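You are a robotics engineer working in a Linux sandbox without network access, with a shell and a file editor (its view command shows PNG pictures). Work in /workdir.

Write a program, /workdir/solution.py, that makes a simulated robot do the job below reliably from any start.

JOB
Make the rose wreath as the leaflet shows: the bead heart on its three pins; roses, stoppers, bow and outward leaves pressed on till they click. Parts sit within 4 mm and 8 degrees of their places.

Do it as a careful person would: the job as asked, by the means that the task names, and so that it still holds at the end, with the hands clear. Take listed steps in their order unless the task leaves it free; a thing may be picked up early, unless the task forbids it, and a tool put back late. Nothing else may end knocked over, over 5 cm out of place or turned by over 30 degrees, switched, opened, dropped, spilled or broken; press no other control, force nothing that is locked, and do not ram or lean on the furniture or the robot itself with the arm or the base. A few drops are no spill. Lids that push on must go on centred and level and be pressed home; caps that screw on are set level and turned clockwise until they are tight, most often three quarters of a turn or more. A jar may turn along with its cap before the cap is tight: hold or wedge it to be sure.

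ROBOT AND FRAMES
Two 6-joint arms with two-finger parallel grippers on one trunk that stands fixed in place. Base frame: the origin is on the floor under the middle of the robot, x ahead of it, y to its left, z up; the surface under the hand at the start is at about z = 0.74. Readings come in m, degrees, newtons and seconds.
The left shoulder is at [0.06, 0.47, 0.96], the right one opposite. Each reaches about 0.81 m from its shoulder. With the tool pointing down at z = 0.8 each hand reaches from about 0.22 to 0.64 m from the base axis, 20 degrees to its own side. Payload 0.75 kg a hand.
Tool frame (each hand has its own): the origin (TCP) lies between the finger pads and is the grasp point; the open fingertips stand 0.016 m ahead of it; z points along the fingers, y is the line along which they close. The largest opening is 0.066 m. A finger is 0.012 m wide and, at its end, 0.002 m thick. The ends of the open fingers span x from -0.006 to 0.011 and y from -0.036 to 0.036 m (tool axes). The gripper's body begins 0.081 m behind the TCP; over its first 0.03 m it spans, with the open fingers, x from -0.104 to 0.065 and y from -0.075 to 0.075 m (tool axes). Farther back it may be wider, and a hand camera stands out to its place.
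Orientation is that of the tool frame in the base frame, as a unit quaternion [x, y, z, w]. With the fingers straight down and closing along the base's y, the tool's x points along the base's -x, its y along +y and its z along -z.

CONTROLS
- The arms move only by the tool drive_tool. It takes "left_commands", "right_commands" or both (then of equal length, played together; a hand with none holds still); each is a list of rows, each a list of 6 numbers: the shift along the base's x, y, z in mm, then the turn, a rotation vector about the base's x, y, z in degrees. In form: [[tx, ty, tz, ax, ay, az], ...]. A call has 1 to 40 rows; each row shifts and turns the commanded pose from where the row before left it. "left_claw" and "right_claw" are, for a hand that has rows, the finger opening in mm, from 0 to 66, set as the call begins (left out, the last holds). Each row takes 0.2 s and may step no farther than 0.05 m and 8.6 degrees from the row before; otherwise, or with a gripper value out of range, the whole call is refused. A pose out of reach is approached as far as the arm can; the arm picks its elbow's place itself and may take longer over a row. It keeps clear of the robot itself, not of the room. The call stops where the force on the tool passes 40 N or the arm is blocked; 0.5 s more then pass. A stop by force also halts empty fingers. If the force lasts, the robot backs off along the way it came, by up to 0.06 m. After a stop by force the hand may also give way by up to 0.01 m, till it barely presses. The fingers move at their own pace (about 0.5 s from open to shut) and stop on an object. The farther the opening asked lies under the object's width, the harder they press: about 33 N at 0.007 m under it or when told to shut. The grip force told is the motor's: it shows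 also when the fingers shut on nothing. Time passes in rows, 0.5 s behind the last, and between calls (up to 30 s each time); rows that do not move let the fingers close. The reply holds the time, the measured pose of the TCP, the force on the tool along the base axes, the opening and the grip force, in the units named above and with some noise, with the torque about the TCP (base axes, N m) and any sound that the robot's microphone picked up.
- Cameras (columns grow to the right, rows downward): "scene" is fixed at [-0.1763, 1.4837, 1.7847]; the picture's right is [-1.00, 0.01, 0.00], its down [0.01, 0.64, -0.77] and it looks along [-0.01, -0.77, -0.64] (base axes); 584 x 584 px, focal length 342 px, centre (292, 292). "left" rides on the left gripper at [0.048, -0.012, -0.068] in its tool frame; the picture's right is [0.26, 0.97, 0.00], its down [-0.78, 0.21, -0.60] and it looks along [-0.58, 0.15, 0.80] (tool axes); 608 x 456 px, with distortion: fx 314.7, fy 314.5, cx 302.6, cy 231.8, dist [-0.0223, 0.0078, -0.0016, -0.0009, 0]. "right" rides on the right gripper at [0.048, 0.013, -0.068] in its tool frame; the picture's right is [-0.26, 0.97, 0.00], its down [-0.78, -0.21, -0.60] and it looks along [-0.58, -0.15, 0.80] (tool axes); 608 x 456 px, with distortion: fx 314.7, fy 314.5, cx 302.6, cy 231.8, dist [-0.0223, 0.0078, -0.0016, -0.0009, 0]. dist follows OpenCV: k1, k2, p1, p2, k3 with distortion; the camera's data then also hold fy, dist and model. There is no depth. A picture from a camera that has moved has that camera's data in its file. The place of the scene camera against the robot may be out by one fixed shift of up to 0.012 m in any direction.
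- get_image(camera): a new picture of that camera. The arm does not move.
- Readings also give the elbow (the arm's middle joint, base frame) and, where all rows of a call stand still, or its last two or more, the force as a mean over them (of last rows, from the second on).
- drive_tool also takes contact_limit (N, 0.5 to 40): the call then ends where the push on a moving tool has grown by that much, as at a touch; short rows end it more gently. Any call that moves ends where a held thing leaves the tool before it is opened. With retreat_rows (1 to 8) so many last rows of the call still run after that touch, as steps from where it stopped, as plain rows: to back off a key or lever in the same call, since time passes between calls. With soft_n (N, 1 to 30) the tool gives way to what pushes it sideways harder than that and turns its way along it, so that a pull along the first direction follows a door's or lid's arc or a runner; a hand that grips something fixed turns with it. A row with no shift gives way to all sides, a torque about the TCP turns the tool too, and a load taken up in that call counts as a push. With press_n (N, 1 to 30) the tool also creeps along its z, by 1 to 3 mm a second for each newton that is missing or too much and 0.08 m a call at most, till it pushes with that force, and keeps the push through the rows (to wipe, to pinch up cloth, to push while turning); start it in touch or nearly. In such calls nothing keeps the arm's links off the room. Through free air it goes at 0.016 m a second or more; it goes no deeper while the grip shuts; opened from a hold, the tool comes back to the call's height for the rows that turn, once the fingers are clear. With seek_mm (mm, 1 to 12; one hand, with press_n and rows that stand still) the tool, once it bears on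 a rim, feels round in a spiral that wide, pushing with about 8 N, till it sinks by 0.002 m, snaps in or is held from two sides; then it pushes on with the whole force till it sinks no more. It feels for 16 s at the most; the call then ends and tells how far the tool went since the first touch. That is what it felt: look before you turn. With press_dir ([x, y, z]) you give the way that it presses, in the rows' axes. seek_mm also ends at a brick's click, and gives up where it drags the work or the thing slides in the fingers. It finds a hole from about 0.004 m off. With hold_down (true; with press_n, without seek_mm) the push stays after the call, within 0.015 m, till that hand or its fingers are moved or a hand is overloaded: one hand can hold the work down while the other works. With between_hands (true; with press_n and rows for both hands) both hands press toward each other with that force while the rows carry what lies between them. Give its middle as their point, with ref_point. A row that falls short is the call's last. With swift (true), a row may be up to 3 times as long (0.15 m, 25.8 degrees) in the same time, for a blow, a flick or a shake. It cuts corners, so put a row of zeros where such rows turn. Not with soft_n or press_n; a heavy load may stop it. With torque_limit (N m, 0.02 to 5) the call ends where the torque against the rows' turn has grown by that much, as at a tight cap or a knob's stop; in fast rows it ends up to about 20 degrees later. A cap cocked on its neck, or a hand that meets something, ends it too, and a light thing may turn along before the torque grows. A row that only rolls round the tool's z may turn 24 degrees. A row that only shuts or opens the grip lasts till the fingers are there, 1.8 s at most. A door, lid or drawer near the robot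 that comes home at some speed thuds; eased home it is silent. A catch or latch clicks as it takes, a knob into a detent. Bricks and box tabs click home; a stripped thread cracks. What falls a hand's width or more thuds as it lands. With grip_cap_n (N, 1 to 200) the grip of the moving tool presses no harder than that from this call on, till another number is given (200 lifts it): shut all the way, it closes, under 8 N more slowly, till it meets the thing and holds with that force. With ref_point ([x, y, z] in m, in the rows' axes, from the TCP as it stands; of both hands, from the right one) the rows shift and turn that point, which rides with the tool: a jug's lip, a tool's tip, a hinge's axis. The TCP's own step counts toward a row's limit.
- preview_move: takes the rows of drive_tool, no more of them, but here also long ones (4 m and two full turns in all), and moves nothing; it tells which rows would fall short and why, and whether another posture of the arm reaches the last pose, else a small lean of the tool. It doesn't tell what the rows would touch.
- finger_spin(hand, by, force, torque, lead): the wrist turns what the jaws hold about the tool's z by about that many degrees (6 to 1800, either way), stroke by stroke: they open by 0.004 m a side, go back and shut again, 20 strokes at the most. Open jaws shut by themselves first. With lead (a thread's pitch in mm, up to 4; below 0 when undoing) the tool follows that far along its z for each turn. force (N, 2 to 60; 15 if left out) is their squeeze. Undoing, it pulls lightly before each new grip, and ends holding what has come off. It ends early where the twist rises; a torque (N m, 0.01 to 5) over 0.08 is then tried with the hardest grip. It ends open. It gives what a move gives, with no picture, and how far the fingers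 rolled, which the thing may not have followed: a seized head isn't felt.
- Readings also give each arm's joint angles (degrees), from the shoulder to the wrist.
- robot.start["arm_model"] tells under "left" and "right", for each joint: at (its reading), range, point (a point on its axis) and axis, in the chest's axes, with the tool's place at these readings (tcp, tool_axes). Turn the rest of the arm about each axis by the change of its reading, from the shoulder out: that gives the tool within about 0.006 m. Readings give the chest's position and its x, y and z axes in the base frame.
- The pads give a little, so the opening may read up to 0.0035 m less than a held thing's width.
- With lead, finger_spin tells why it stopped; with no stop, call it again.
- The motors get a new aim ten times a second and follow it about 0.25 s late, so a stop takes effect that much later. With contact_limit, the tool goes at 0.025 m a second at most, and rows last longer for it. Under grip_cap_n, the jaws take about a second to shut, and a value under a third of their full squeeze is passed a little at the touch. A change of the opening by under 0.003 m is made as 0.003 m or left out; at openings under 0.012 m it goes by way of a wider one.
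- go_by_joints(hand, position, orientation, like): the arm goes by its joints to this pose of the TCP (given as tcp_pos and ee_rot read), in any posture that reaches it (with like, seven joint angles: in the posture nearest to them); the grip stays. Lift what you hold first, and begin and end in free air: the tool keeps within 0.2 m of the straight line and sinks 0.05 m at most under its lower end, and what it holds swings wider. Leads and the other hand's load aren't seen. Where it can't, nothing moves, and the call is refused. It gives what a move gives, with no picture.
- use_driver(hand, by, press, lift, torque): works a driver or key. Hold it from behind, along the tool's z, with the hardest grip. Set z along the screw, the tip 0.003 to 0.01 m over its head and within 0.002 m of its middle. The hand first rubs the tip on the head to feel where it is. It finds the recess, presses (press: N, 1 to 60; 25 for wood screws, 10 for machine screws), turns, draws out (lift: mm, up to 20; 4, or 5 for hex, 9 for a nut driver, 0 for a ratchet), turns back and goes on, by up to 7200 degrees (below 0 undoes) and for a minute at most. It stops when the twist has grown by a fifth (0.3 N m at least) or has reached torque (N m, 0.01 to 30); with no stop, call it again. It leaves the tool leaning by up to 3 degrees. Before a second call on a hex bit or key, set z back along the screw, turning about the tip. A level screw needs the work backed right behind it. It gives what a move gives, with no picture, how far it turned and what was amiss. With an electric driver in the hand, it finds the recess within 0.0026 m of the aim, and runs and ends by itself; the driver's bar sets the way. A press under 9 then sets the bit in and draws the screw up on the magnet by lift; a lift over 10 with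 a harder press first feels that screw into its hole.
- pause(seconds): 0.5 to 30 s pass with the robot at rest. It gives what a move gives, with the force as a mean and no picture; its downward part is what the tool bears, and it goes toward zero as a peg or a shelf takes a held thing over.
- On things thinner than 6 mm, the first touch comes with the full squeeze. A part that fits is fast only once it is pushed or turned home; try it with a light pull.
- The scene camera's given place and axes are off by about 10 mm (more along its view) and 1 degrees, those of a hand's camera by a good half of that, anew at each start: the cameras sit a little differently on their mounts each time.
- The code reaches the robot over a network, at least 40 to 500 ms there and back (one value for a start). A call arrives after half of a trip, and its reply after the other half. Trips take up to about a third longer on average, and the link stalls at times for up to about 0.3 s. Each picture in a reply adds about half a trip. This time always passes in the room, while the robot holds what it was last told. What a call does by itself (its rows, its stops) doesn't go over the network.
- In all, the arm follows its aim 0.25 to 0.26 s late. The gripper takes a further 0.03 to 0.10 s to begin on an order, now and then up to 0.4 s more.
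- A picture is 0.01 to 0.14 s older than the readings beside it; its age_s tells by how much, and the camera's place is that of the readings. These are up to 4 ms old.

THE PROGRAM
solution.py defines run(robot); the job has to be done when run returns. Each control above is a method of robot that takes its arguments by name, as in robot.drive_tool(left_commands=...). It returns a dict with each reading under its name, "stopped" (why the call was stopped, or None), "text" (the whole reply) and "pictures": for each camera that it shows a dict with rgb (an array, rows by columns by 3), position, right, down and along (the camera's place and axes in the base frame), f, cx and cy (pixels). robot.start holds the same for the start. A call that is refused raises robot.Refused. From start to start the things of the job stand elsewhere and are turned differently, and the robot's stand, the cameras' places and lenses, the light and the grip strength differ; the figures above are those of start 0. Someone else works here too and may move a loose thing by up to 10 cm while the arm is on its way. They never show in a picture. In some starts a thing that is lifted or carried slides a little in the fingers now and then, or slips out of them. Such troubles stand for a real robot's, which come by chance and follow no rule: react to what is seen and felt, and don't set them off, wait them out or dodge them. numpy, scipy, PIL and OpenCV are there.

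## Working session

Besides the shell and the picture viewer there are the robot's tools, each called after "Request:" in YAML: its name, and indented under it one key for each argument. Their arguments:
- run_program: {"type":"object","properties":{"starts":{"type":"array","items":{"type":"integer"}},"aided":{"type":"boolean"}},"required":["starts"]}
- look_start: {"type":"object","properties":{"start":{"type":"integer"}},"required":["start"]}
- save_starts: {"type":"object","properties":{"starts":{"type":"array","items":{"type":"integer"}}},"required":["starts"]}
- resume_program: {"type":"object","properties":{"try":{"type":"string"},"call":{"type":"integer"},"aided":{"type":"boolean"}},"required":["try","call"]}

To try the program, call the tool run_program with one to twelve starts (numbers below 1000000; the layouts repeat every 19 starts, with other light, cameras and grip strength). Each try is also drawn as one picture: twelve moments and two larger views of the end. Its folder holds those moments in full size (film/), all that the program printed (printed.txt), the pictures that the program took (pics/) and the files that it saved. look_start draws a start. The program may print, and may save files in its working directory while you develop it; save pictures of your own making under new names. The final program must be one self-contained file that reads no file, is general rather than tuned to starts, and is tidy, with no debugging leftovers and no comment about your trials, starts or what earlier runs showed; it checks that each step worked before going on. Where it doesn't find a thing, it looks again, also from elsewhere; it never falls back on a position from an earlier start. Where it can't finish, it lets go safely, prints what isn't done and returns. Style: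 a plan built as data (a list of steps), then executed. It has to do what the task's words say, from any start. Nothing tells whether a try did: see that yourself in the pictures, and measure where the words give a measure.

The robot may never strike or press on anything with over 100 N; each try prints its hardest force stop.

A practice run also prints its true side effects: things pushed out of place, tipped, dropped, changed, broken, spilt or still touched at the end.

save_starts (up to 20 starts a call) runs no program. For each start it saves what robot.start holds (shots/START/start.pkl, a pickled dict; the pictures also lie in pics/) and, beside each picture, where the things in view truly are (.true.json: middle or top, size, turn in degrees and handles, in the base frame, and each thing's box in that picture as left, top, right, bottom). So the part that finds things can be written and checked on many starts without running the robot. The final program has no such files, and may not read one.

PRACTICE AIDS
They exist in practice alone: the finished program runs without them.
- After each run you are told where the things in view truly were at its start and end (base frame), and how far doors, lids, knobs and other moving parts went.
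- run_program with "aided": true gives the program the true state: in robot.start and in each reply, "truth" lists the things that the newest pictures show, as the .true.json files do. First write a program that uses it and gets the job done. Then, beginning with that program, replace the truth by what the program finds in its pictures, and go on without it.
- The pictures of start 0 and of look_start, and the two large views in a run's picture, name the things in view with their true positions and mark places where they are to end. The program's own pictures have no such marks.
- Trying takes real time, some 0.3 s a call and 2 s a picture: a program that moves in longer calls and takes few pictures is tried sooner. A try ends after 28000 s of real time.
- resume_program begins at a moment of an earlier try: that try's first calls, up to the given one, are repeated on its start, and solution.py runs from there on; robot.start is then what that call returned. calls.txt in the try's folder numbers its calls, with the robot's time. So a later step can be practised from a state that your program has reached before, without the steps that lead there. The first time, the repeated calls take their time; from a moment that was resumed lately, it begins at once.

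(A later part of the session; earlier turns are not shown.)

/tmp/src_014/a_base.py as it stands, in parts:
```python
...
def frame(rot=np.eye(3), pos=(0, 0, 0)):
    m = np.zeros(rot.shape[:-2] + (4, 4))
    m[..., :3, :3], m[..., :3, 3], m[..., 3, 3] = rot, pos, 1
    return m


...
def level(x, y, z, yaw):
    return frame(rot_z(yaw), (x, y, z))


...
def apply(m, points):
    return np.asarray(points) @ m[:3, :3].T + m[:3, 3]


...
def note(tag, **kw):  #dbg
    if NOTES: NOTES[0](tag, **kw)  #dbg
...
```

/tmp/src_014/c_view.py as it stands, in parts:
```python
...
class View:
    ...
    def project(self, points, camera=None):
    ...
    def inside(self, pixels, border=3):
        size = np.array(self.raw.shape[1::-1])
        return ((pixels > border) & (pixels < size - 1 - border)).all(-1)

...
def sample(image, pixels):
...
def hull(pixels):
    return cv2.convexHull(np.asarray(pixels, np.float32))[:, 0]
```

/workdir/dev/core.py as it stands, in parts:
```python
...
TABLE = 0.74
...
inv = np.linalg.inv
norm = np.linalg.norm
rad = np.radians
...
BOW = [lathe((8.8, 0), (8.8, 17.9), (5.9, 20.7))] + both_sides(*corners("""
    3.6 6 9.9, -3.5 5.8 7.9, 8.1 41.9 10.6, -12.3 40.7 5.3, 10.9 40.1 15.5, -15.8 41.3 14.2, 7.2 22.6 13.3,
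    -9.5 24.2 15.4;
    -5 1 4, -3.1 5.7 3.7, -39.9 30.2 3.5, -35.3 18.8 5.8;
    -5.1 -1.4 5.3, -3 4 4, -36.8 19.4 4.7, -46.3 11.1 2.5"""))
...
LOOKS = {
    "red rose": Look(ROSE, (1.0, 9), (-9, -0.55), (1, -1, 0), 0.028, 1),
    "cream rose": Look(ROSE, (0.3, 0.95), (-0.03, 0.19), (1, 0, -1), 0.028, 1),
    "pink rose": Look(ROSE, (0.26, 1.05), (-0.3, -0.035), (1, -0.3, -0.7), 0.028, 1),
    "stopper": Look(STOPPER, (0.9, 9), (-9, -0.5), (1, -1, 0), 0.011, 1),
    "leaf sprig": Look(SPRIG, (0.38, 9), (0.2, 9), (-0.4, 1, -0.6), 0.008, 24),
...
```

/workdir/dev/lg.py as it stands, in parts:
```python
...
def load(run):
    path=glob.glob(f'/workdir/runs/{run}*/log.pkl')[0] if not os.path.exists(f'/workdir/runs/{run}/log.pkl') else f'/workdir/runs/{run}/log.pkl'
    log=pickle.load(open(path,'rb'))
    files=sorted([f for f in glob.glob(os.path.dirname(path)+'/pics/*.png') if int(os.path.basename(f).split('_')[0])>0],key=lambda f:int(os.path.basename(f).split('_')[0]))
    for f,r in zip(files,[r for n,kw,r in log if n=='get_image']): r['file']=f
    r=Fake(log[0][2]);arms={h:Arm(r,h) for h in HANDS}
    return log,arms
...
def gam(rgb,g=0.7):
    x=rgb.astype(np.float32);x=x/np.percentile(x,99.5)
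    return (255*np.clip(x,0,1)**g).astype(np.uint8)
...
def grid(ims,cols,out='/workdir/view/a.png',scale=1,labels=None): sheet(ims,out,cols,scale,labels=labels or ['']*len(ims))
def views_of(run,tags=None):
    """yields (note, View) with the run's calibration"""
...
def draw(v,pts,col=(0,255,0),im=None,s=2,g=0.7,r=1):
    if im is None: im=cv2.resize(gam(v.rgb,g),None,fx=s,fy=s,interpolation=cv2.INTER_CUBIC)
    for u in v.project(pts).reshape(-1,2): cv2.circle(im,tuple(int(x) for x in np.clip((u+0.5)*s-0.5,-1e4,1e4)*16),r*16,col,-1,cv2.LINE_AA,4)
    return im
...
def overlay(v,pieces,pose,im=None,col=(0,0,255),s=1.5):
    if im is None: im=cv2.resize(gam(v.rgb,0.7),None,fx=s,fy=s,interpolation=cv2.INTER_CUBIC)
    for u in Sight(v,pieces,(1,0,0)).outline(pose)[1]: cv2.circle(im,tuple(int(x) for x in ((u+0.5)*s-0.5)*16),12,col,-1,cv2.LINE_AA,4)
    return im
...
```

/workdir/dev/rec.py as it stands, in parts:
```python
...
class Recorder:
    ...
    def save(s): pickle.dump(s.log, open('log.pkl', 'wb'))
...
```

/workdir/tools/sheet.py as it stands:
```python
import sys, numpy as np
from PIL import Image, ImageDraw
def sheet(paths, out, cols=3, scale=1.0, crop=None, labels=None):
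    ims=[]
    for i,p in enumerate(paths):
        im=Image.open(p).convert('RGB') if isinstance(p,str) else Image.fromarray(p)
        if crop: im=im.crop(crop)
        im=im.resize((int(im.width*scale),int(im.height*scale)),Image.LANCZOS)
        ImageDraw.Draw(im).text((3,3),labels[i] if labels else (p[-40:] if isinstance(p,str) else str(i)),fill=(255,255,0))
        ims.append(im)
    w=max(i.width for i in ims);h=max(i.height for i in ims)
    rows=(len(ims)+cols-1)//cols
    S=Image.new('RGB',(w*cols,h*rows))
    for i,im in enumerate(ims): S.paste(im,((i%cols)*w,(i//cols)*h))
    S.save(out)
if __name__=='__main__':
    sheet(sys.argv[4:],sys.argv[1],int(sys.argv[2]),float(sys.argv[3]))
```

Request:
resume_program:
  try: "014_start11"
  call: 203
  aided: true

```text
start 11: the program ran to its end; ended at 473 s after 14 calls; force stops 0; side effects: rw rose6 is still touched; picture: runs/015_start11/film.png
truly, at the start (base frame, m): pegged heart form middle [0.392, 0.07, 0.762], turned -90.0 degrees; leaf sprig middle [0.247, 0.297, 0.75], turned -79.0 degrees; leaf sprig middle [0.257, 0.196, 0.75], turned -81.0 degrees; leaf sprig middle [0.645, 0.536, 0.75], turned 41.0 degrees; leaf sprig middle [0.61, 0.313, 0.75], turned -59.0 degrees; eyelet bead heart middle [0.353, 0.426, 0.747], turned -87.0 degrees; cream silk rose middle [0.347, -0.262, 0.76], turned -67.0 degrees; cream silk rose middle [0.255, -0.156, 0.76], turned -53.0 degrees; cream silk rose middle [0.617, -0.257, 0.76], turned -25.0 degrees; pink silk rose middle [0.536, -0.154, 0.76], turned -159.0 degrees; red silk rose middle [0.267, -0.309, 0.76], turned -124.0 degrees; red silk rose middle [0.536, -0.247, 0.76], turned 87.0 degrees; pink silk rose middle [0.358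, -0.169, 0.76], turned -118.0 degrees; pink silk rose middle [0.436, -0.24, 0.76], turned -15.0 degrees; pink silk rose middle [0.258, -0.389, 0.76], turned -107.0 degrees; pink silk rose middle [0.445, -0.349, 0.76], turned 25.0 degrees
truly, at the end (base frame, m): pegged heart form middle [0.392, 0.07, 0.762], turned -90.0 degrees; leaf sprig middle [0.247, 0.297, 0.75], turned -79.0 degrees; leaf sprig middle [0.257, 0.196, 0.75], turned -81.0 degrees; leaf sprig middle [0.645, 0.536, 0.75], turned 41.0 degrees; leaf sprig middle [0.61, 0.313, 0.75], turned -59.0 degrees; eyelet bead heart middle [0.353, 0.426, 0.747], turned -87.0 degrees; cream silk rose middle [0.347, -0.262, 0.76], turned -67.0 degrees; cream silk rose middle [0.255, -0.156, 0.76], turned -53.0 degrees; cream silk rose middle [0.617, -0.257, 0.76], turned -25.0 degrees; pink silk rose middle [0.536, -0.154, 0.76], turned -159.0 degrees; red silk rose middle [0.267, -0.309, 0.76], turned -124.0 degrees; red silk rose middle [0.418, 0.093, 0.858], turned 120.0 degrees; pink silk rose middle [0.358, -0.169, 0.76], turned -118.0 degrees; pink silk rose middle [0.436, -0.24, 0.76], turned -15.0 degrees; pink silk rose middle [0.258, -0.389, 0.76], turned -107.0 degrees; pink silk rose middle [0.445, -0.349, 0.76], turned 25.0 degrees
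pic [0.3702 0.0334 0.9006] 0.106
pic [0.3702 0.0334 0.9005] 0.096
pic [0.3702 0.0335 0.9006] 0.109
468.8 [0.4179, 0.09, 0.8623] [58.2, 55.8, 0.0, 41.1, -2.9, 57.9, -3.2] [-4.2, -7.6, -0.5]
pic [0.3707 0.0346 0.9022] 0.089
469.6 [0.4179, 0.0901, 0.8624] [58.2, 55.9, 0.0, 41.1, -2.9, 57.9, -3.2] [-3.0, -7.8, 0.0]
pic [0.3707 0.0347 0.9023] 0.102
470.5 [0.4179, 0.0902, 0.8625] [58.2, 55.9, 0.0, 41.0, -2.9, 57.9, -3.2] [-4.2, -7.8, -0.1]
pic [0.3707 0.0348 0.9023] 0.091
471.3 [0.4179, 0.0903, 0.8625] [58.2, 55.9, 0.0, 41.0, -2.9, 57.9, -3.2] [-4.3, -6.7, 0.5]
pic [0.3707 0.0349 0.9024] 0.094
472.2 [0.4179, 0.0904, 0.8626] [58.2, 55.9, 0.0, 41.0, -2.9, 57.9, -3.2] [-4.2, -6.7, -0.4]
pic [0.3707 0.035  0.9024] 0.107
473.0 [0.4179, 0.0905, 0.8626] [58.2, 55.9, 0.0, 40.9, -2.9, 57.9, -3.2] [-3.2, -7.2, 0.4]
```

```bash
cd /workdir && ls runs/015_start11/pics | head -30 | tr '\n' ' '; python3 - <<'E'
from PIL import Image
import glob
fs=sorted(glob.glob('/workdir/runs/015_start11/pics/*_right.png'))[-8:]
im=Image.new('RGB',(4*380,2*285))
for i,f in enumerate(fs): im.paste(Image.open(f).point(lambda v:min(255,v*1.6)).resize((380,285)),(i%4*380,i//4*285))
im.save('/workdir/view/a.png')
E
```

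```text
243_right.json 243_right.png 244_right.json 244_right.png 245_right.json 245_right.png 247_right.json 247_right.png 249_right.json 249_right.png 251_right.json 251_right.png 253_right.json 253_right.png 255_right.json 255_right.png 
```

View /workdir/view/a.png

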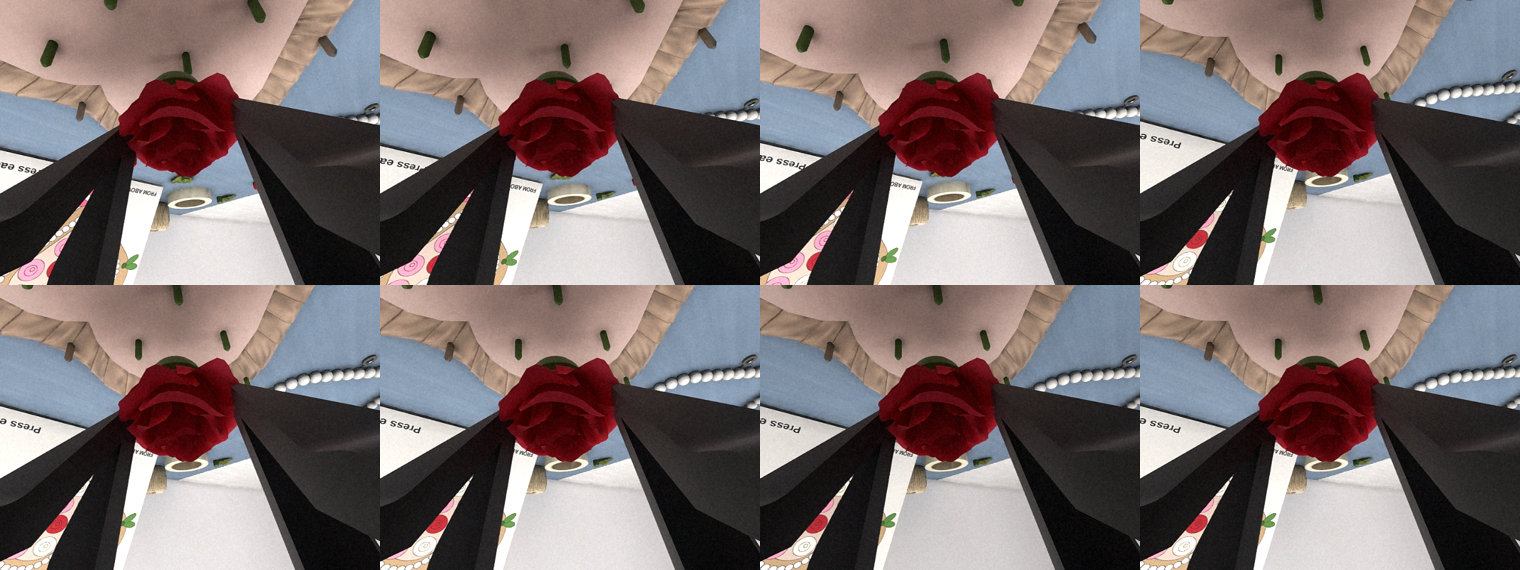

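```bash
cd /workdir && sed -n '/call 690/,$p' runs/014_start16/out.txt | cut -c1-190 | head -32; echo ======; sed -n '/call 686/,$p' runs/014_start8/out.txt | grep -v "^    \|^   form" | sed "s/'red rose.*'leaf sprig'/leaf/" | cut -c1-220 | head -30
```

```text
bow [-126.0, 0.0] right from [263.23, -87.92] cost 6.34 lean 0.0 via None call 690
   inspect [-0.19, -0.1] 0.88 317
   at [0.15, 0.41, 1.56] 0.6
   shut [0.97, 0.02, -0.19] [0.15, -0.1, 0.21] 0.59 w 11.5 g 33.5 grip [2.76, -0.59, 29.1]
   same 0.51 0.74 311
   held [-0.22, -0.74, 1.32] [-0.25, -0.21, -0.26] q 0.74 w 11.0
   same 0.17 0.5 310
   held [3.06, -2.1, 1.78] [0.11, 19.31, -0.05] q 0.5 w 11.2
   form [0.32, -2.95] 1.71 q 0.89 194
     near [-2.34, -3.74, 22.45] rot [-0.8, -0.2, 0.5] F 0 
     near [0.1, -2.07, 18.43] rot [-0.1, 0.1, -0.0] F [-0.8, -3.2, 0.7] 
     in [0.42, -1.33, 12.71] rot [0.0, 0.1, -0.1] F 0 
     more [0.4, -1.26, 12.7] rot [0.1, 0.1, -0.2] F 0 
bow: the bow slipped out of the fingers
TROUBLE the bow slipped out of the fingers call 708 [(None, '', 0.0, [0.202, 0.018, 0.807])]
   form [0.18, -0.14] 2.08 q 0.86 407
survey {'red rose': [], 'cream rose': [], 'pink rose': [], 'bead heart': [], 'leaf sprig': [], 'bow': [], 'stopper': []} [0.58, 0.03] 629
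bow: no bow is in sight and in reach
TROUBLE no bow is in sight and in reach call 728 [(None, 'snap', 0.0658, [0.229, 0.263, 1.026])]
   form [-0.03, 0.39] 1.97 q 0.83 529
survey {'red rose': [], 'cream rose': [], 'pink rose': [], 'bead heart': [], 'leaf sprig': [], 'bow': [], 'stopper': []} [0.58, 0.03] 706
bow: no bow is in sight and in reach
TROUBLE no bow is in sight and in reach call 749 [(None, 'snap', 0.0658, [0.23, 0.177, 1.023])]
   form [-0.09, -0.18] 1.97 q 0.83 470
survey {'red rose': [], 'cream rose': [], 'pink rose': [], 'bead heart': [], 'leaf sprig': [], 'bow': [], 'stopper': []} [0.58, 0.03] 632
bow: no bow is in sight and in reach
TROUBLE no bow is in sight and in reach call 770 [(None, 'snap', 0.0658, [0.229, 0.224, 1.025])]
   form [0.03, 0.09] 1.98 q 0.85 405
survey {'red rose': [], 'cream rose': [], 'pink rose': [], 'bead heart': [], 'leaf sprig': [], 'bow': [], 'stopper': []} [0.58, 0.03] 613
bow: no bow is in sight and in reach
TROUBLE no bow is in sight and in reach call 791 [(None, 'snap', 0.0658, [0.229, 0.261, 1.026])]
   form [0.06, 0.12] 1.94 q 0.83 532
======
leaf sprig [39.3, 150.1] left from [235.34, 309.5] cost 0.06 lean 0.0 via None call 686
   inspect [0.9, 3.64] 0.94 116
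   at [-0.12, -0.16, 0.79] 0.6
   shut [0.08, -0.63, 0.96] [-0.17, -0.5, 0.42] 0.79 w 11.1 g 30.1 grip [3.24, -0.11, 23.09]
   same 0.87 0.91 195
   held [0.11, 0.0, -0.1] [-0.02, 0.44, -0.04] q 0.87 w 11.1
   same 0.89 0.91 193
   held [0.2, -0.01, -0.18] [-0.02, 0.8, -0.08] q 0.89 w 11.1
leaf sprig: no leaf sprig is in sight and in reach
TROUBLE no leaf sprig is in sight and in reach call 709 [(None, 'snap', 0.0218, [0.432, 0.214, 0.841])]
survey {leaf: [[539.0, -12.0]], 'bow': [[255.0, -162.0]], 'stopper': []} [0.67, 0.1] 511
leaf sprig: no leaf sprig is in sight and in reach
TROUBLE no leaf sprig is in sight and in reach call 730 [(None, 'snap', 0.0659, [0.23, 0.18, 1.024])]
survey {leaf: [[560.0, 157.0]], 'bow': [[255.0, -162.0]], 'stopper': []} [0.67, 0.1] 487
leaf sprig: no leaf sprig is in sight and in reach
TROUBLE no leaf sprig is in sight and in reach call 751 [(None, 'snap', 0.0659, [0.233, 0.223, 1.025])]
survey {leaf: [[560.0, 154.0]], 'bow': [[255.0, -163.0]], 'stopper': []} [0.67, 0.1] 482
leaf sprig: no leaf sprig is in sight and in reach
TROUBLE no leaf sprig is in sight and in reach call 772 [(None, 'snap', 0.0659, [0.233, 0.264, 1.026])]
survey {leaf: [[538.0, -12.0]], 'bow': [[255.0, -162.0]], 'stopper': []} [0.67, 0.1] 503
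leaf sprig: no leaf sprig is in sight and in reach
TROUBLE no leaf sprig is in sight and in reach call 793 [(None, 'snap', 0.0659, [0.232, 0.181, 1.024])]
survey {leaf: [[289.0, -44.0]], 'bow': [[255.0, -162.0]], 'stopper': []} [0.67, 0.1] 484
leaf sprig [39.3, -150.1] right from [288.58, -43.92] cost 0.09 lean 0.0 via None call 814
   inspect [-1.62, -0.64] 0.85 100
   at [0.2, -0.16, -0.98] 1
   shut [0.36, -0.57, 0.01] [-0.01, 0.01, -1.47] 0.72 w 11.1 g 29.8 grip [3.13, -1.05, 20.61]
   same 0.84 0.9 24
   held [0.02, 0.01, 0.02] [-0.01, 0.08, 0.02] q 0.84 w 11.1
   same 0.87 0.9 24
```

```bash
cd /workdir && cat > dev/an48.py <<'E'
from lg import *
V,arms,form=views_of('014_start16',('carried','hover','shut','survey','final'))
ims=[];labs=[]
for v in V:
    if 690<v.n<704 or v.n in(719,) or v.note['tag']=='final':
        s=0.8
        im=cv2.resize(gam(v.rgb,0.7),None,fx=s,fy=s,interpolation=cv2.INTER_AREA)
        if v.note['tag']=='carried': im=overlay(v,BOW,v.tool@v.note['grip'],im,s=s)
        ims.append(im);labs.append(str(v.n))
grid(ims[:6],3,labels=labs[:6])
E
cd dev && python3 an48.py
```

```text
(no output)
```

View /workdir/view/a.png

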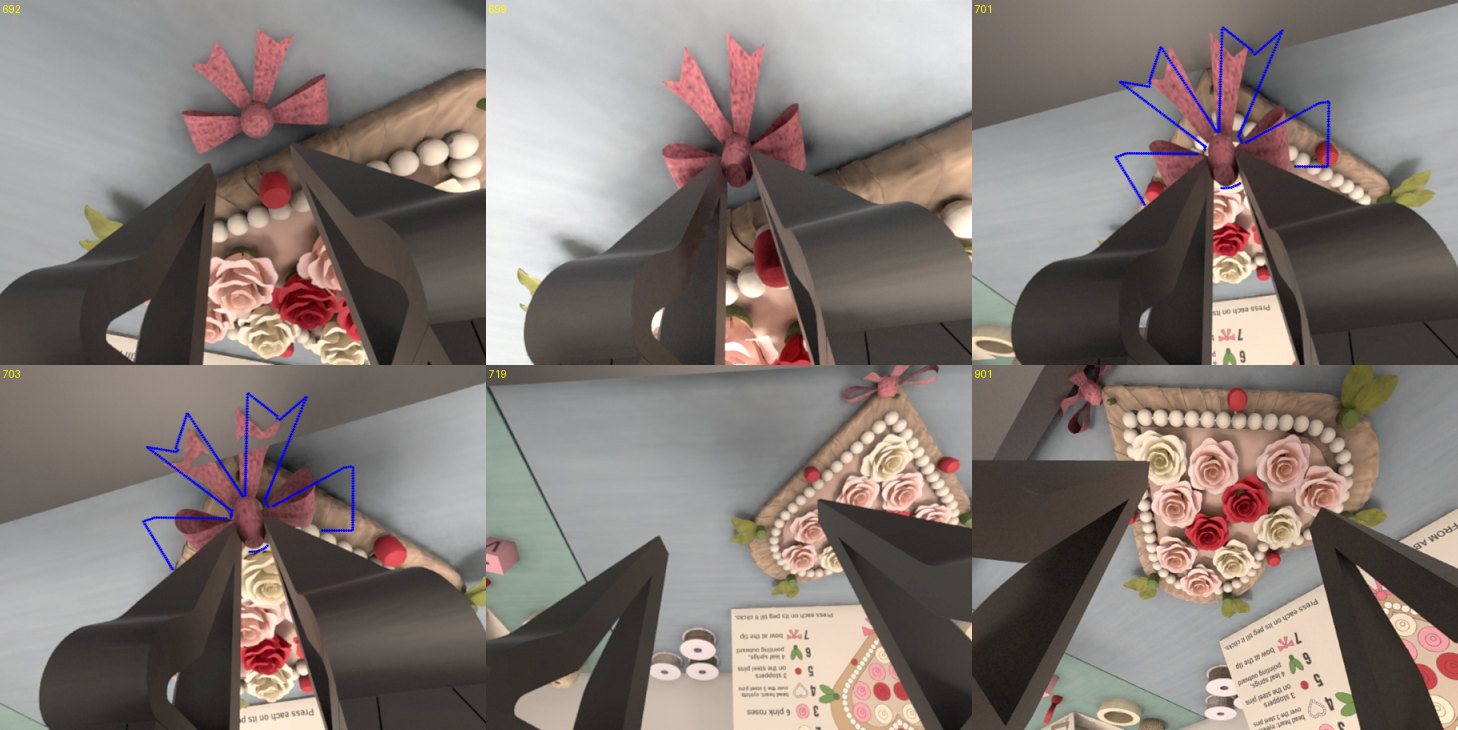

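```bash
cd /workdir && cat > dev/an48.py <<'E'
from lg import *
V,arms,form=views_of('014_start16')
print(form[:3,3])
ims=[];labs=[]
# views that show the deck edge
P=np.array([(0.17,y,0.79) for y in np.linspace(-0.3,0.3,31)])
c=sorted(V,key=lambda v:-(v.inside(v.project(P),30)&(sample(v.fingers,v.project(P))==0)&(((P-v.camera[:3,3])@v.camera[:3,2])>0)).sum())
seen=[]
for v in c:
    if all(norm(v.camera[:3,3]-u.camera[:3,3])>0.09 for u in seen): seen.append(v)
    if len(seen)==5: break
for v in seen:
    s=0.8;im=cv2.resize(gam(v.rgb,0.55),None,fx=s,fy=s,interpolation=cv2.INTER_AREA)
    for (x,z),col in (((0.17,0.74),(255,0,0)),((0.17,0.80),(0,255,0)),((0.15,0.74),(0,0,255))):
        im=draw(v,np.array([(x,y,z) for y in np.linspace(-0.4,0.4,41)]),col,im,s)
    ims.append(im);labs.append(f'{v.n} {v.camera[:3,3].round(3)}')
sc=np.array(Image.open(sorted(glob.glob('/workdir/runs/014_start16/film/*'))[0]).convert('RGB'));print(sc.shape)
ims.append(cv2.resize(sc,(486,365)));labs.append('film')
grid(ims,3,labels=labs)
E
cd dev && python3 an48.py
```

```text
[0.3319 0.0186 0.74  ]
(400, 640, 3)
```

View /workdir/view/a.png

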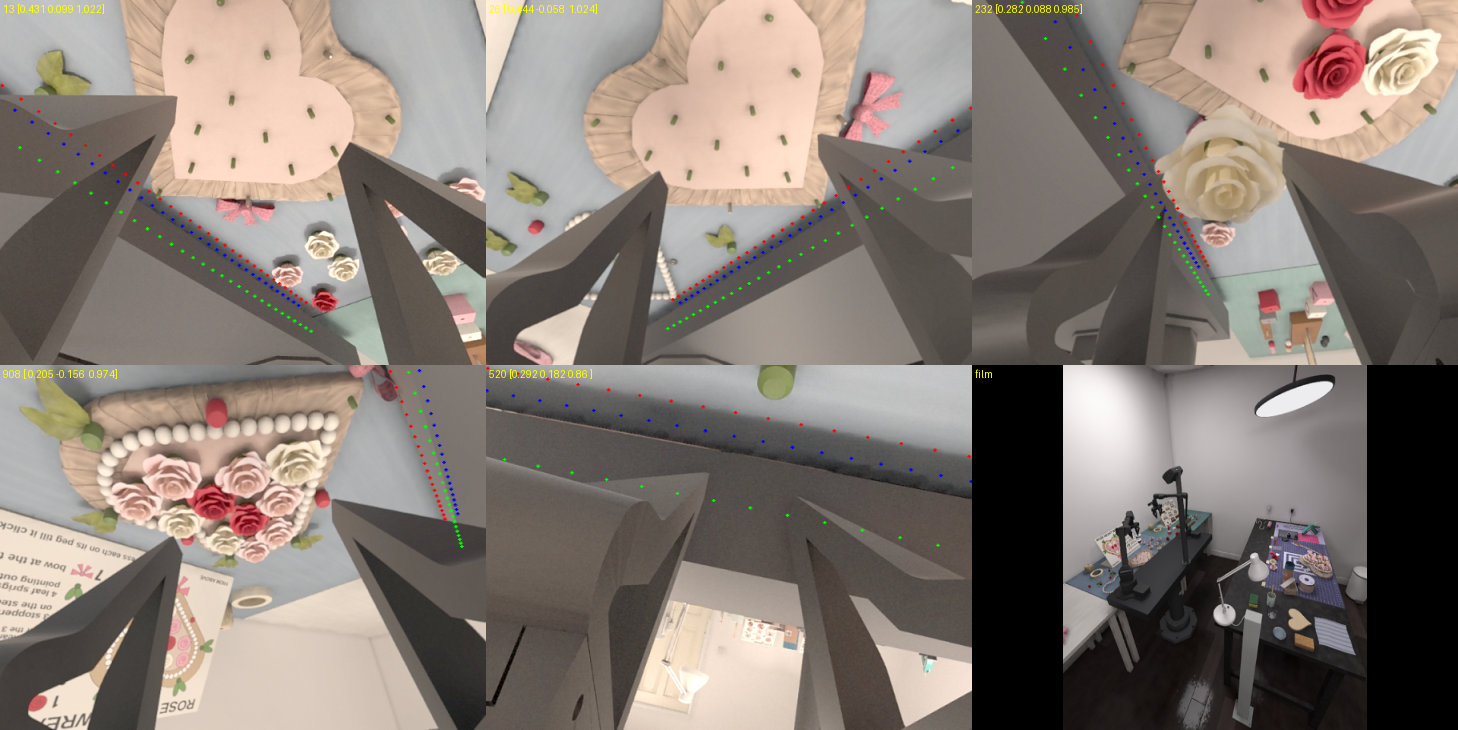

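```bash
cd /workdir && sed -n '/call 765/,/call 880/p' runs/014_start19/out.txt | grep -v "^   form" | cut -c1-150 | head -24; sed -n '/call 592/,/call 690/p' runs/014_start16/out.txt | grep -v "^     near\|^     more" | cut -c1-150 | head -42; cat > dev/an48.py <<'E'
from lg import *
ims=[];labs=[]
for run,lo,hi,k in(('014_start19',765,850,5),('014_start16',592,680,4)):
  V,arms,form=views_of(run,('carried','hover','shut'))
  for v in [v for v in V if lo<v.n<hi][:k]:
        s=0.8
        im=cv2.resize(gam(v.rgb,0.7),None,fx=s,fy=s,interpolation=cv2.INTER_AREA)
        if v.note['tag']=='carried': im=overlay(v,LOOKS[v.note['kind']].pieces,v.tool@v.note['grip'],im,s=s)
        ims.append(im);labs.append(str(v.n))
grid(ims,3,labels=labs)
E
cd dev && python3 an48.py
```

```text
stopper [-46.0, -85.0] left from [704.0, 420.0] cost 11.01 lean 32.0 via None call 765
   inspect [-0.4, 0.37] 0.83 60
   at [0.85, 0.47, -0.57] 0.6
   shut [0.28, -0.33, -0.12] [0.0, 0.0, -0.39] 0.77 w 16.4 g 32.9 grip [10.71, -0.53, 22.42]
   same 0.48 0.56 42
   held [2.63, -0.6, -3.42] [-0.04, -0.0, -0.06] q 0.56 w 16.6
   same 0.21 0.59 38
   held [5.22, -1.46, -14.27] [-0.38, 10.19, -0.22] q 0.59 w 16.6
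     near [-0.4, 0.15, 20.94] rot [-0.1, -0.2, 0.1] F [-1.5, 4.2, 1.5] 
     in [0.3, -1.01, 16.43] rot [-0.4, -0.9, 0.2] F [-5.3, 5.9, 11.5] 
     more [-0.63, -2.21, 14.46] rot [-0.9, -0.5, 0.3] F [-2.4, 2.9, 12.9] 
     near [-0.82, -0.96, 18.65] rot [-0.1, -0.2, -0.1] F [-0.4, -0.9, -2.3] 
     in [-0.46, -1.43, 14.98] rot [-0.4, -0.5, 0.0] F [-4.4, 5.1, 9.4] 
     more [-1.01, -2.57, 13.86] rot [-0.7, -0.3, 0.2] F [-3.1, 4.2, 12.3] 
     near [-1.76, -0.34, 18.91] rot [0.3, 0.3, -0.1] F [-0.4, -0.3, -2.4] 
     in [-0.73, -1.73, 14.19] rot [-0.3, -0.2, 0.1] F [-4.1, 3.3, 7.9] 
     more [-1.29, -2.05, 13.56] rot [-0.6, 0.0, 0.2] F [-3.1, 3.3, 12.1] 
     near [-0.73, -0.08, 19.26] rot [0.2, 0.5, -0.2] F [-0.6, 0.4, -2.5] 
     in [0.19, -1.71, 14.35] rot [-0.5, 0.1, 0.1] F [-3.6, 3.4, 6.5] 
     more [-0.07, -2.37, 13.83] rot [-0.9, 0.0, 0.3] F [-2.3, 0.8, 12.2] 
     near [-0.0, -1.64, 20.86] rot [-0.5, 0.3, 0.1] F [0.3, -2.7, -2.4] 
     in [1.19, -1.95, 14.47] rot [-0.6, 0.1, 0.0] F [-2.8, 1.9, 6.0] 
     more [1.22, -2.03, 14.41] rot [-0.8, 0.1, 0.3] F [-1.2, -0.8, 12.1] 
     near [1.22, -0.28, 22.67] rot [0.0, 0.2, 0.0] F [1.0, -3.0, -2.6] 
leaf sprig [39.3, -150.1] right from [275.49, 164.53] cost 3.87 lean 27.0 via None call 592
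   inspect [1.25, -1.41] 0.73 110
   at [1.37, -0.86, -0.5] 0.6
   shut [-0.68, 0.45, 0.02] [0.02, -0.02, 1.37] 0.34 w 10.7 g 32.7 grip [3.7, 0.68, 21.49]
   same 0.2 0.71 23
   held [-3.44, -1.27, 3.58] [0.64, -2.33, -0.49] q 0.71 w 10.7
   same 0.74 0.81 23
   held [-3.46, -1.28, 3.57] [0.65, -2.37, -0.49] q 0.74 w 10.7
   form [-0.77, -1.02] 1.14 q 0.8 72
     in [0.62, -0.93, 12.94] rot [-0.5, 0.4, -0.3] F [-5.7, -7.5, 9.2] 
     in [1.54, 2.53, 12.92] rot [0.1, -0.1, 0.2] F [-2.1, -2.7, 5.4] 
     in [0.49, 1.9, 12.86] rot [-0.2, 0.2, -0.0] F [-2.3, -3.0, 4.1] 
     in [1.36, 1.42, 12.93] rot [-0.1, 0.4, -0.3] F [-0.9, -1.0, 3.2] 
     in [0.54, 1.64, 12.91] rot [0.0, 0.5, -0.1] F [0.0, -0.6, 4.2] 
     in [0.47, 2.06, 12.84] rot [-0.2, 0.8, 0.1] F [-0.8, -0.4, 4.3] 
   same 0.55 0.6 29
   held [-3.51, -1.3, 3.55] [0.66, -2.42, -0.49] q 0.55 w 14.7
   same 0.68 0.75 31
   held [-3.57, -1.31, 3.52] [0.66, -2.56, -0.5] q 0.68 w 14.7
   form [0.17, 0.06] 1.1 q 0.82 122
     in [-0.34, 0.49, 12.79] rot [-0.0, 0.1, -0.1] F [-4.0, -4.7, 8.7] 
     in [-0.76, -0.86, 12.76] rot [-0.3, 0.5, 0.2] F [-3.4, -3.5, 7.5] 
     in [0.01, -0.39, 12.71] rot [-0.2, 0.4, -0.2] F [-2.8, -4.0, 6.1] 
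     in [-0.57, 1.21, 12.86] rot [0.0, 0.2, 0.0] F [-0.7, -0.7, 6.1] 
     in [-0.41, 1.03, 12.65] rot [0.1, 0.3, 0.2] F [-0.3, -0.2, 6.4] 
     in [-0.77, 0.11, 12.81] rot [-0.2, 0.5, 0.2] F [-3.2, -3.1, 4.5] 
   same 0.56 0.55 31
   held [-3.6, -1.32, 3.51] [0.67, -2.61, -0.51] q 0.56 w 14.7
   same 0.66 0.76 31
   held [-3.64, -1.56, 3.47] [0.54, -3.17, -1.5] q 0.76 w 14.7
   form [-0.08, 0.05] 1.1 q 0.81 118
     in [1.52, 1.1, 12.83] rot [-0.1, 0.0, -0.0] F [-3.2, -2.9, 7.6] 
     in [0.4, -0.11, 12.93] rot [-0.5, 0.4, 0.2] F [-2.6, -3.1, 6.2] 
     in [0.62, 0.21, 12.87] rot [-0.8, 0.3, -0.0] F [0.3, 0.2, 4.3] 
     in [0.26, 0.97, 12.92] rot [-1.1, 0.7, -0.1] F [-1.2, -0.1, 6.2] 
     in [0.6, 0.82, 12.88] rot [-0.9, 0.9, 0.1] F [-1.1, -0.6, 3.5] 
     in [-0.12, 0.02, 12.77] rot [-1.4, 1.4, 0.0] F [-2.0, -1.2, 5.8] 
   same 0.52 0.56 30
   held [-3.65, -1.57, 3.47] [0.54, -3.2, -1.5] q 0.52 w 14.7
   same 0.73 0.78 30
   held [-3.68, -1.58, 3.45] [0.54, -3.25, -1.51] q 0.73 w 14.7
   form [0.05, -0.0] 1.08 q 0.8 119
```

View /workdir/view/a.png

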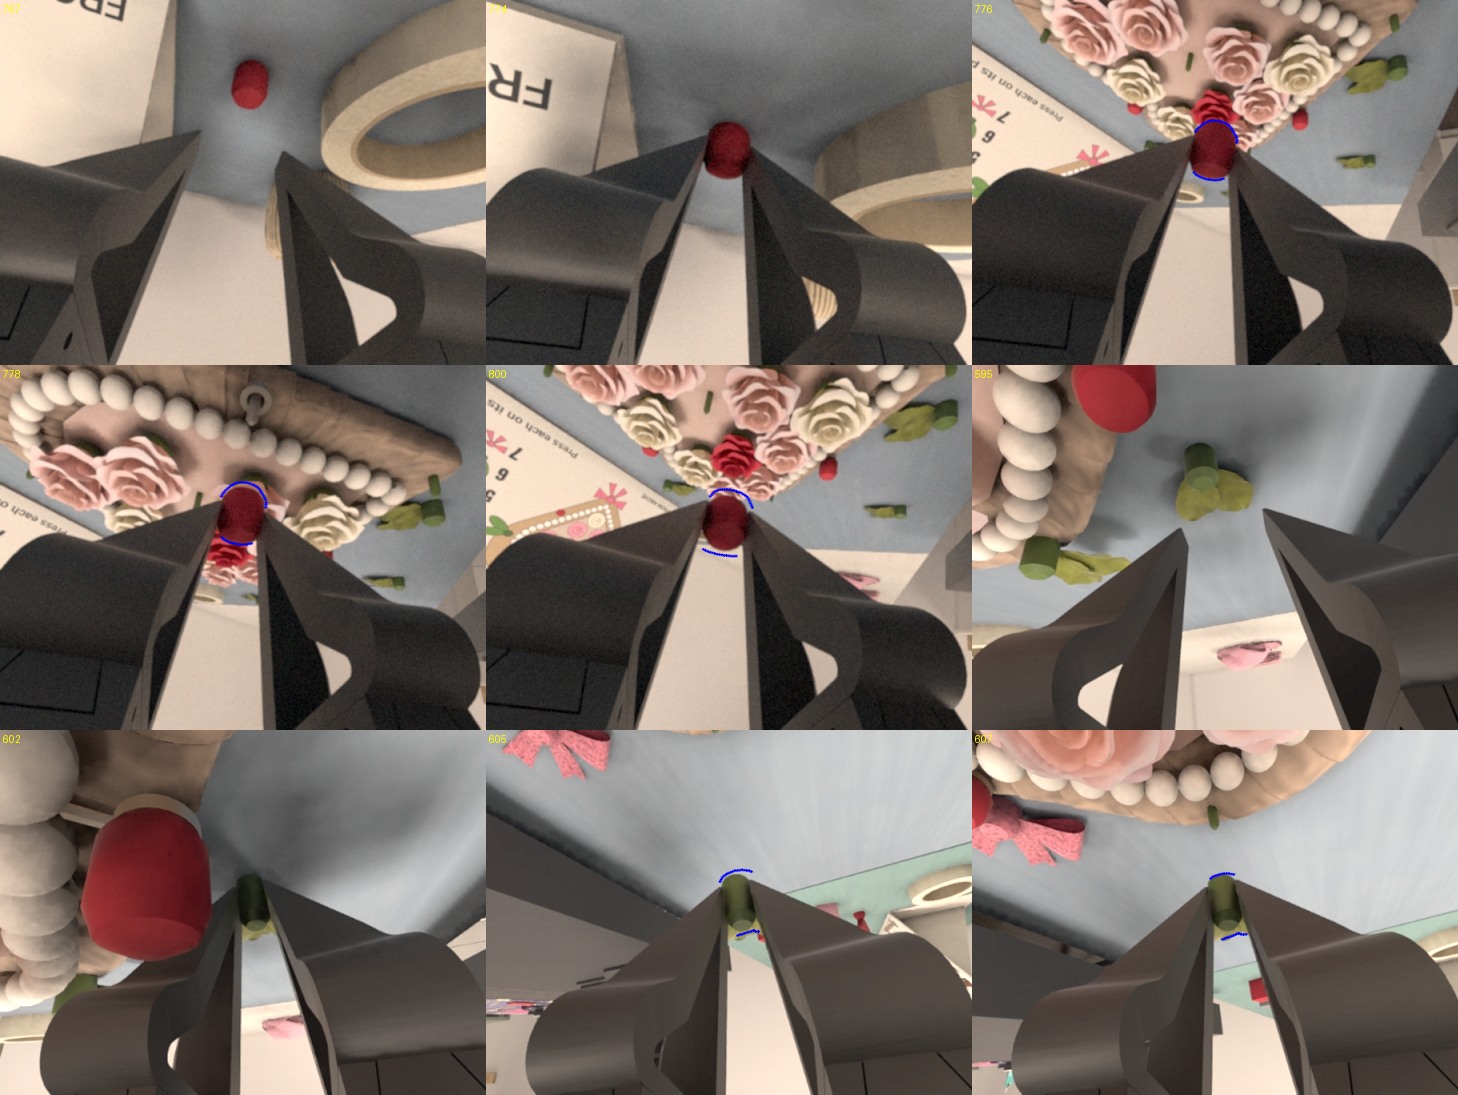

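```bash
cd /workdir && cat > dev/an49.py <<'E'
from lg import *
for run in sorted(glob.glob('/workdir/runs/01[1-4]*')):
    log=pickle.load(open(run+'/log.pkl','rb'));T={}
    tr=[r['truth'] for n,kw,r in log if r.get('truth')][-4:]
    f=[t for x in tr for t in x if 'form' in t['name']]
    if not f: continue
    f=f[-1];F=level(*f['centre'],rad(f['yaw']+90))@frame(pos=(-0.012,0,0));out=set()
    for x in tr:
        for t in x:
            if ('leaf' in t['name'] or 'bow' in t['name']) and t['centre'][2]>0.765:
                p=apply(inv(F),t['centre'])*1e3;out.add((t['name'][:4],round(p[0]),round(p[1]),round((t['yaw']-f['yaw']-90+180)%360-180,1)))
    print(run[-12:],f['yaw'],sorted(out))
print(tr[-1][:2])
E
cd dev && python3 an49.py; ls ../shots | head -3; ls ../shots/0/pics 2>/dev/null
```

```text
s/011_start0 -90.0 [('leaf', 35, 169, 14.0), ('leaf', 40, -170, 169.0), ('leaf', 160, 108, -65.0), ('leaf', 162, -104, -113.0)]
s/011_start2 -89.0 [('leaf', 36, 169, 12.0), ('leaf', 160, 108, -66.0), ('leaf', 163, -104, -113.0)]
s/011_start3 -89.0 [('leaf', 35, -167, 163.0), ('leaf', 38, 169, 10.0), ('leaf', 161, -107, -116.0), ('leaf', 162, 105, -68.0)]
s/011_start4 -90.0 [('leaf', 36, 169, 11.0), ('leaf', 160, 108, -67.0), ('leaf', 163, -103, -114.0)]
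s/012_start0 -90.0 []
s/013_start2 -90.0 []
s/014_start1 -90.0 [('leaf', 38, 168, 12.0), ('leaf', 39, -170, 167.0), ('leaf', 162, -106, -114.0), ('leaf', 162, 105, -68.0)]
/014_start11 -90.0 [('leaf', 37, 169, 11.0), ('leaf', 40, -169, 169.0), ('leaf', 161, 108, -66.0), ('leaf', 162, -105, -117.0)]
/014_start16 -88.0 [('leaf', 35, 168, 18.0), ('leaf', 41, -169, 173.0), ('leaf', 161, -103, -111.0), ('leaf', 161, 108, -66.0)]
/014_start19 -91.0 [('leaf', 37, 168, 12.0), ('leaf', 40, -171, 168.0), ('leaf', 160, 107, -67.0), ('leaf', 162, -103, -111.0)]
s/014_start8 -90.0 [('leaf', 37, 169, 13.0), ('leaf', 39, -170, 168.0), ('leaf', 161, -105, -113.0), ('leaf', 161, 107, -67.0)]
s/014_start9 -90.0 [('leaf', 37, 169, 11.0), ('leaf', 39, -170, 169.0), ('leaf', 161, -104, -114.0), ('leaf', 161, 106, -70.0)]
[{'name': 'pegged heart form', 'centre': [0.389, 0.071, 0.762], 'size': [0.339, 0.302, 0.044], 'yaw': -90.0, 'tilt': 0, 'foot_top_z': [0.74, 0.784]}, {'name': 'leaf sprig', 'centre': [0.538, 0.177, 0.774], 'size': [0.047, 0.055, 0.019], 'yaw': -70.0, 'tilt': 0, 'foot_top_z': [0.764, 0.783]}]
0
1
10
000_left.json
000_left.png
000_left.true.json
000_right.json
000_right.png
000_right.true.json
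000_scene.json
000_scene.png
000_scene.true.json
```

View /workdir/runs/014_start9/film.png

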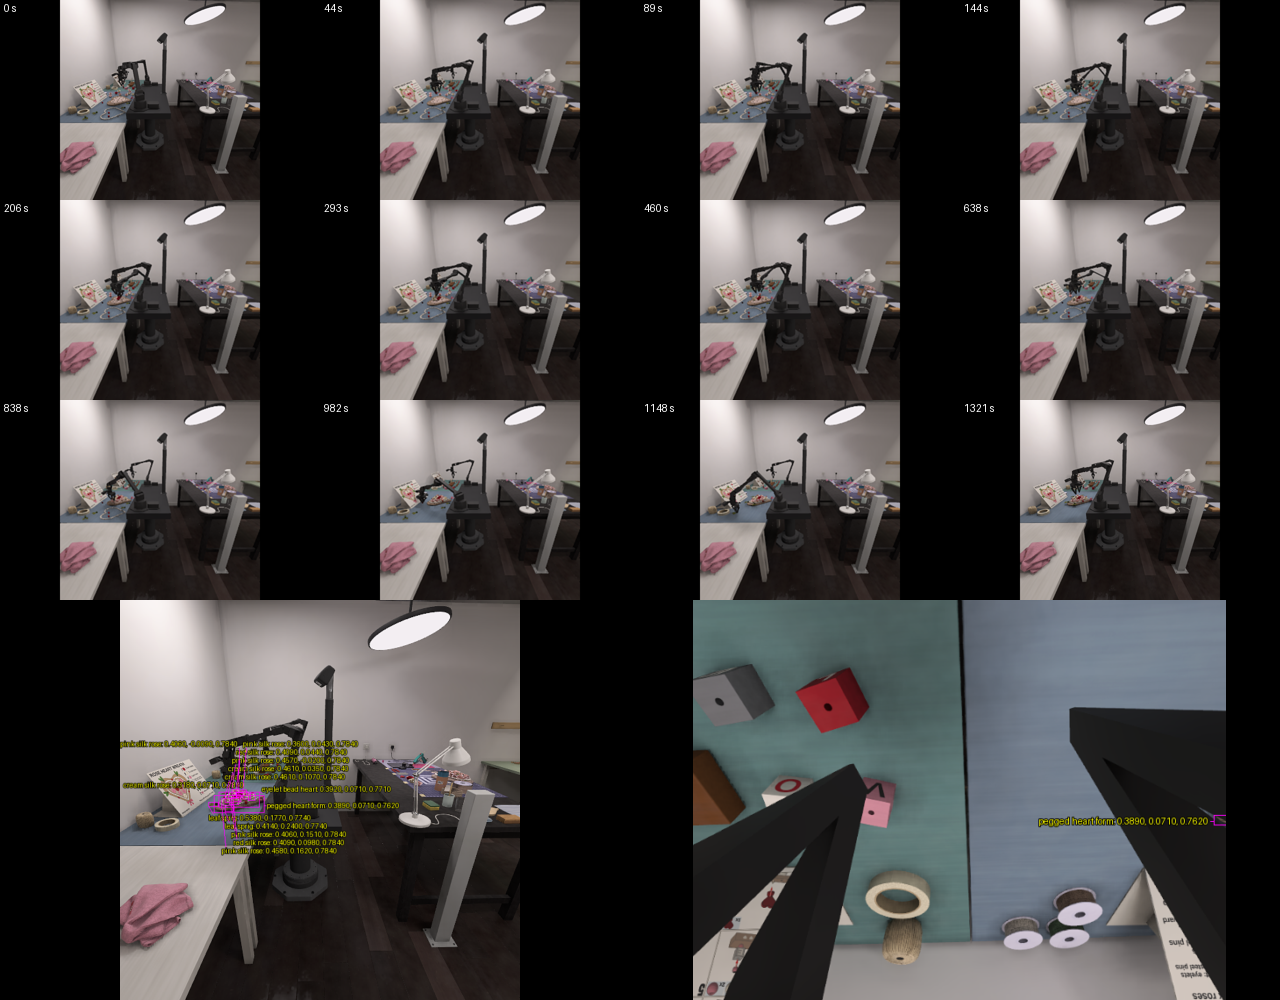

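```bash
cd /workdir && cat > dev/an50.py <<'E'
from lg import *
V,arms,form=views_of('014_start16')
L=level(0.58,0.03,TABLE,0)
P=np.array([(0.58+h*np.sin(rad(25)),0.03+y,0.74+h*np.cos(rad(25))) for h in np.linspace(0.02,0.27,8) for y in np.linspace(0,0.21,8)])
def sc(v):
    px=v.project(P);ok=v.inside(px,5)&(sample(v.fingers,px)==0)&(((P-v.camera[:3,3])@v.camera[:3,2])>0)
    return ok.mean()**3*cv2.contourArea(hull(np.clip(px,0,600)))
c=sorted([v for v in V if v.note.get('tag') not in('carried','shut','watch')],key=lambda v:-sc(v))[:4]
grid([cv2.resize(np.rot90(gam(v.rgb,0.9),2),None,fx=1.2,fy=1.2,interpolation=cv2.INTER_CUBIC) for v in c],2,labels=[str(v.n) for v in c])
E
cd dev && python3 an50.py
```

```text
(no output)
```

View /workdir/view/a.png

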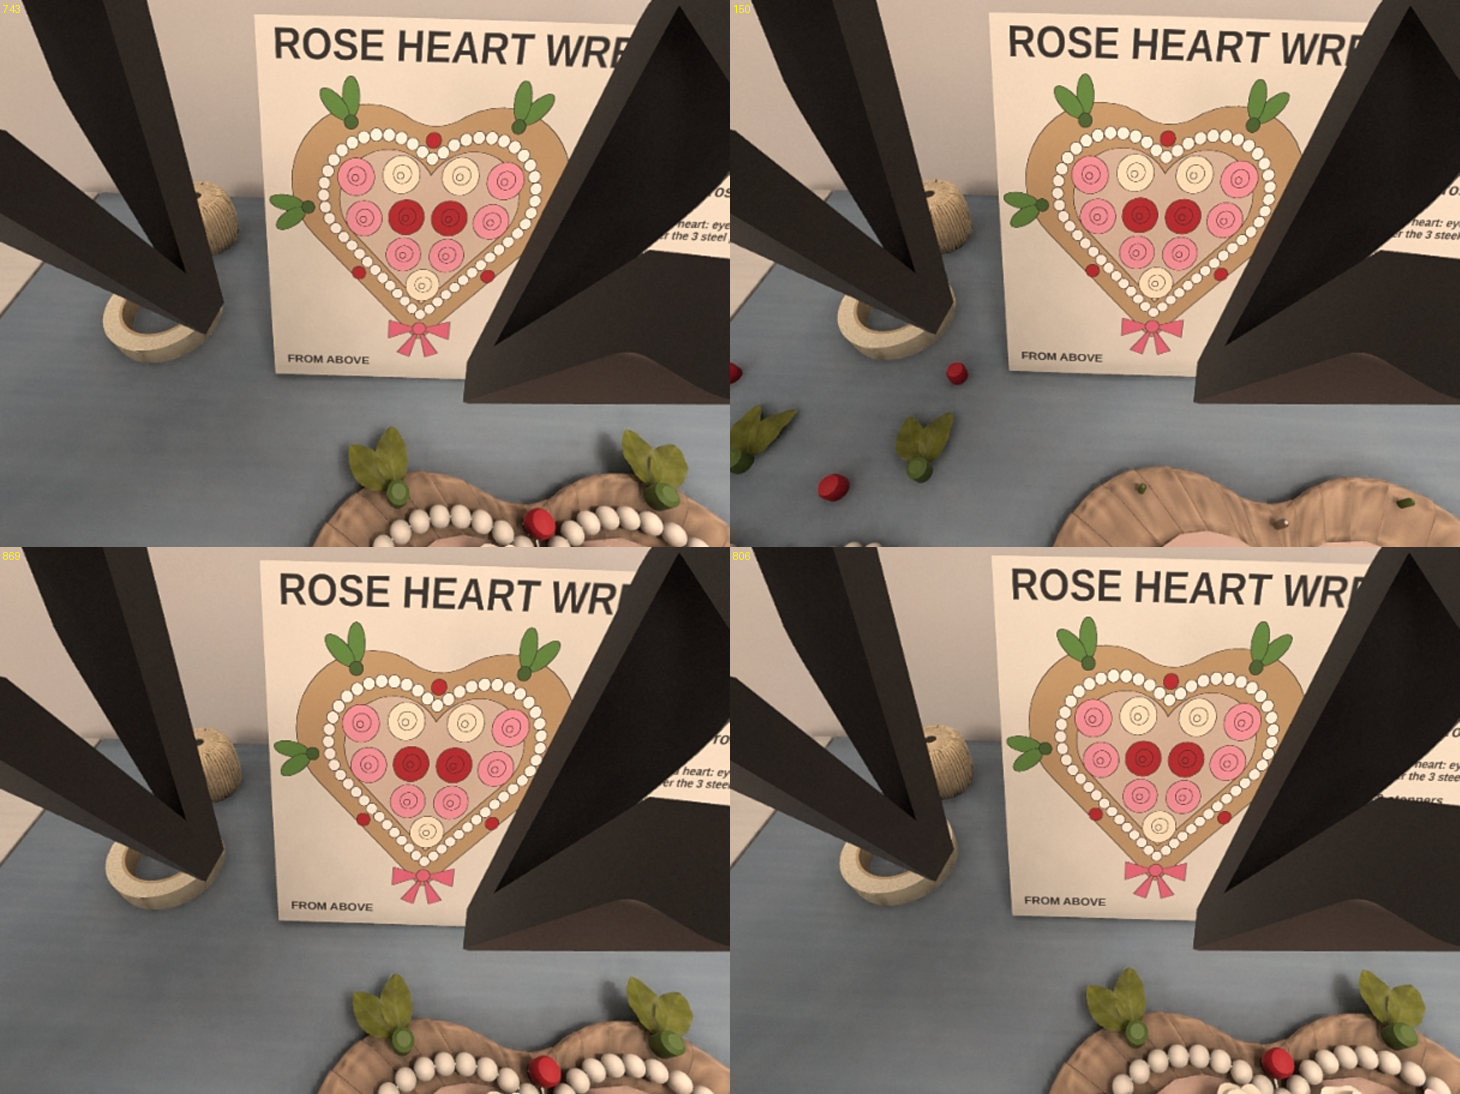

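```bash
cd /workdir && python3 - <<'E'
import cv2,numpy as np
from PIL import Image
im=np.array(Image.open('/workdir/view/a.png').convert('RGB'))[:547,:730]
src=np.float32([(401,174),(460,176),(356,176),(505,180),(406,217),(449,218),(422,284),(434,140),(359,272),(487,277)])
dst=np.float32([(82,36),(82,-36),(78,91),(78,-91),(30,27),(30,-27),(-61,0),(123,0),(-46,85),(-46,-85)])
S=2;to=lambda p:np.c_[440-p[:,1]*S,440-p[:,0]*S].astype(np.float32)
H,_=cv2.findHomography(src,to(dst));print(np.abs(cv2.perspectiveTransform(src[None],H)[0]-to(dst)).max()/S)
w=cv2.warpPerspective(im,H,(880,820),flags=cv2.INTER_CUBIC).astype(int)
g=((w[...,1]>w[...,0]+8)&(w[...,1]>w[...,2]+20)).astype(np.uint8)
n,l,st,c=cv2.connectedComponentsWithStats(cv2.morphologyEx(g,cv2.MORPH_CLOSE,np.ones((3,3))))
for i in range(1,n):
    if st[i,4]>1500:
        x,y=(440-c[i][1])/S,(440-c[i][0])/S
        pegs=np.array([(140.7,97.9),(140.7,-97.9),(39.3,150.1),(39.3,-150.1)]);p=pegs[np.linalg.norm(pegs-(x,y),axis=1).argmin()]
        P=np.argwhere(l==i);P=(440-P)/S;r=np.linalg.norm(P-p,axis=1)
        far=P[r>30].mean(0);stem=P[(w[l==i][:,1]<95)&(r<12)].mean(0)
        print(p,stem.round(1),np.degrees(np.arctan2(y-p[1],x-p[0])).round(1),np.degrees(np.arctan2(*(far-stem)[::-1])).round(1))
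E
```

```text
0.9676819
[140.7  97.9] [144.9 102.6] 25.7 20.9
[140.7 -97.9] [143.6 -99.2] -22.9 -22.8
[ 39.3 150.1] [ 38.4 153.5] 102.6 102.5
```

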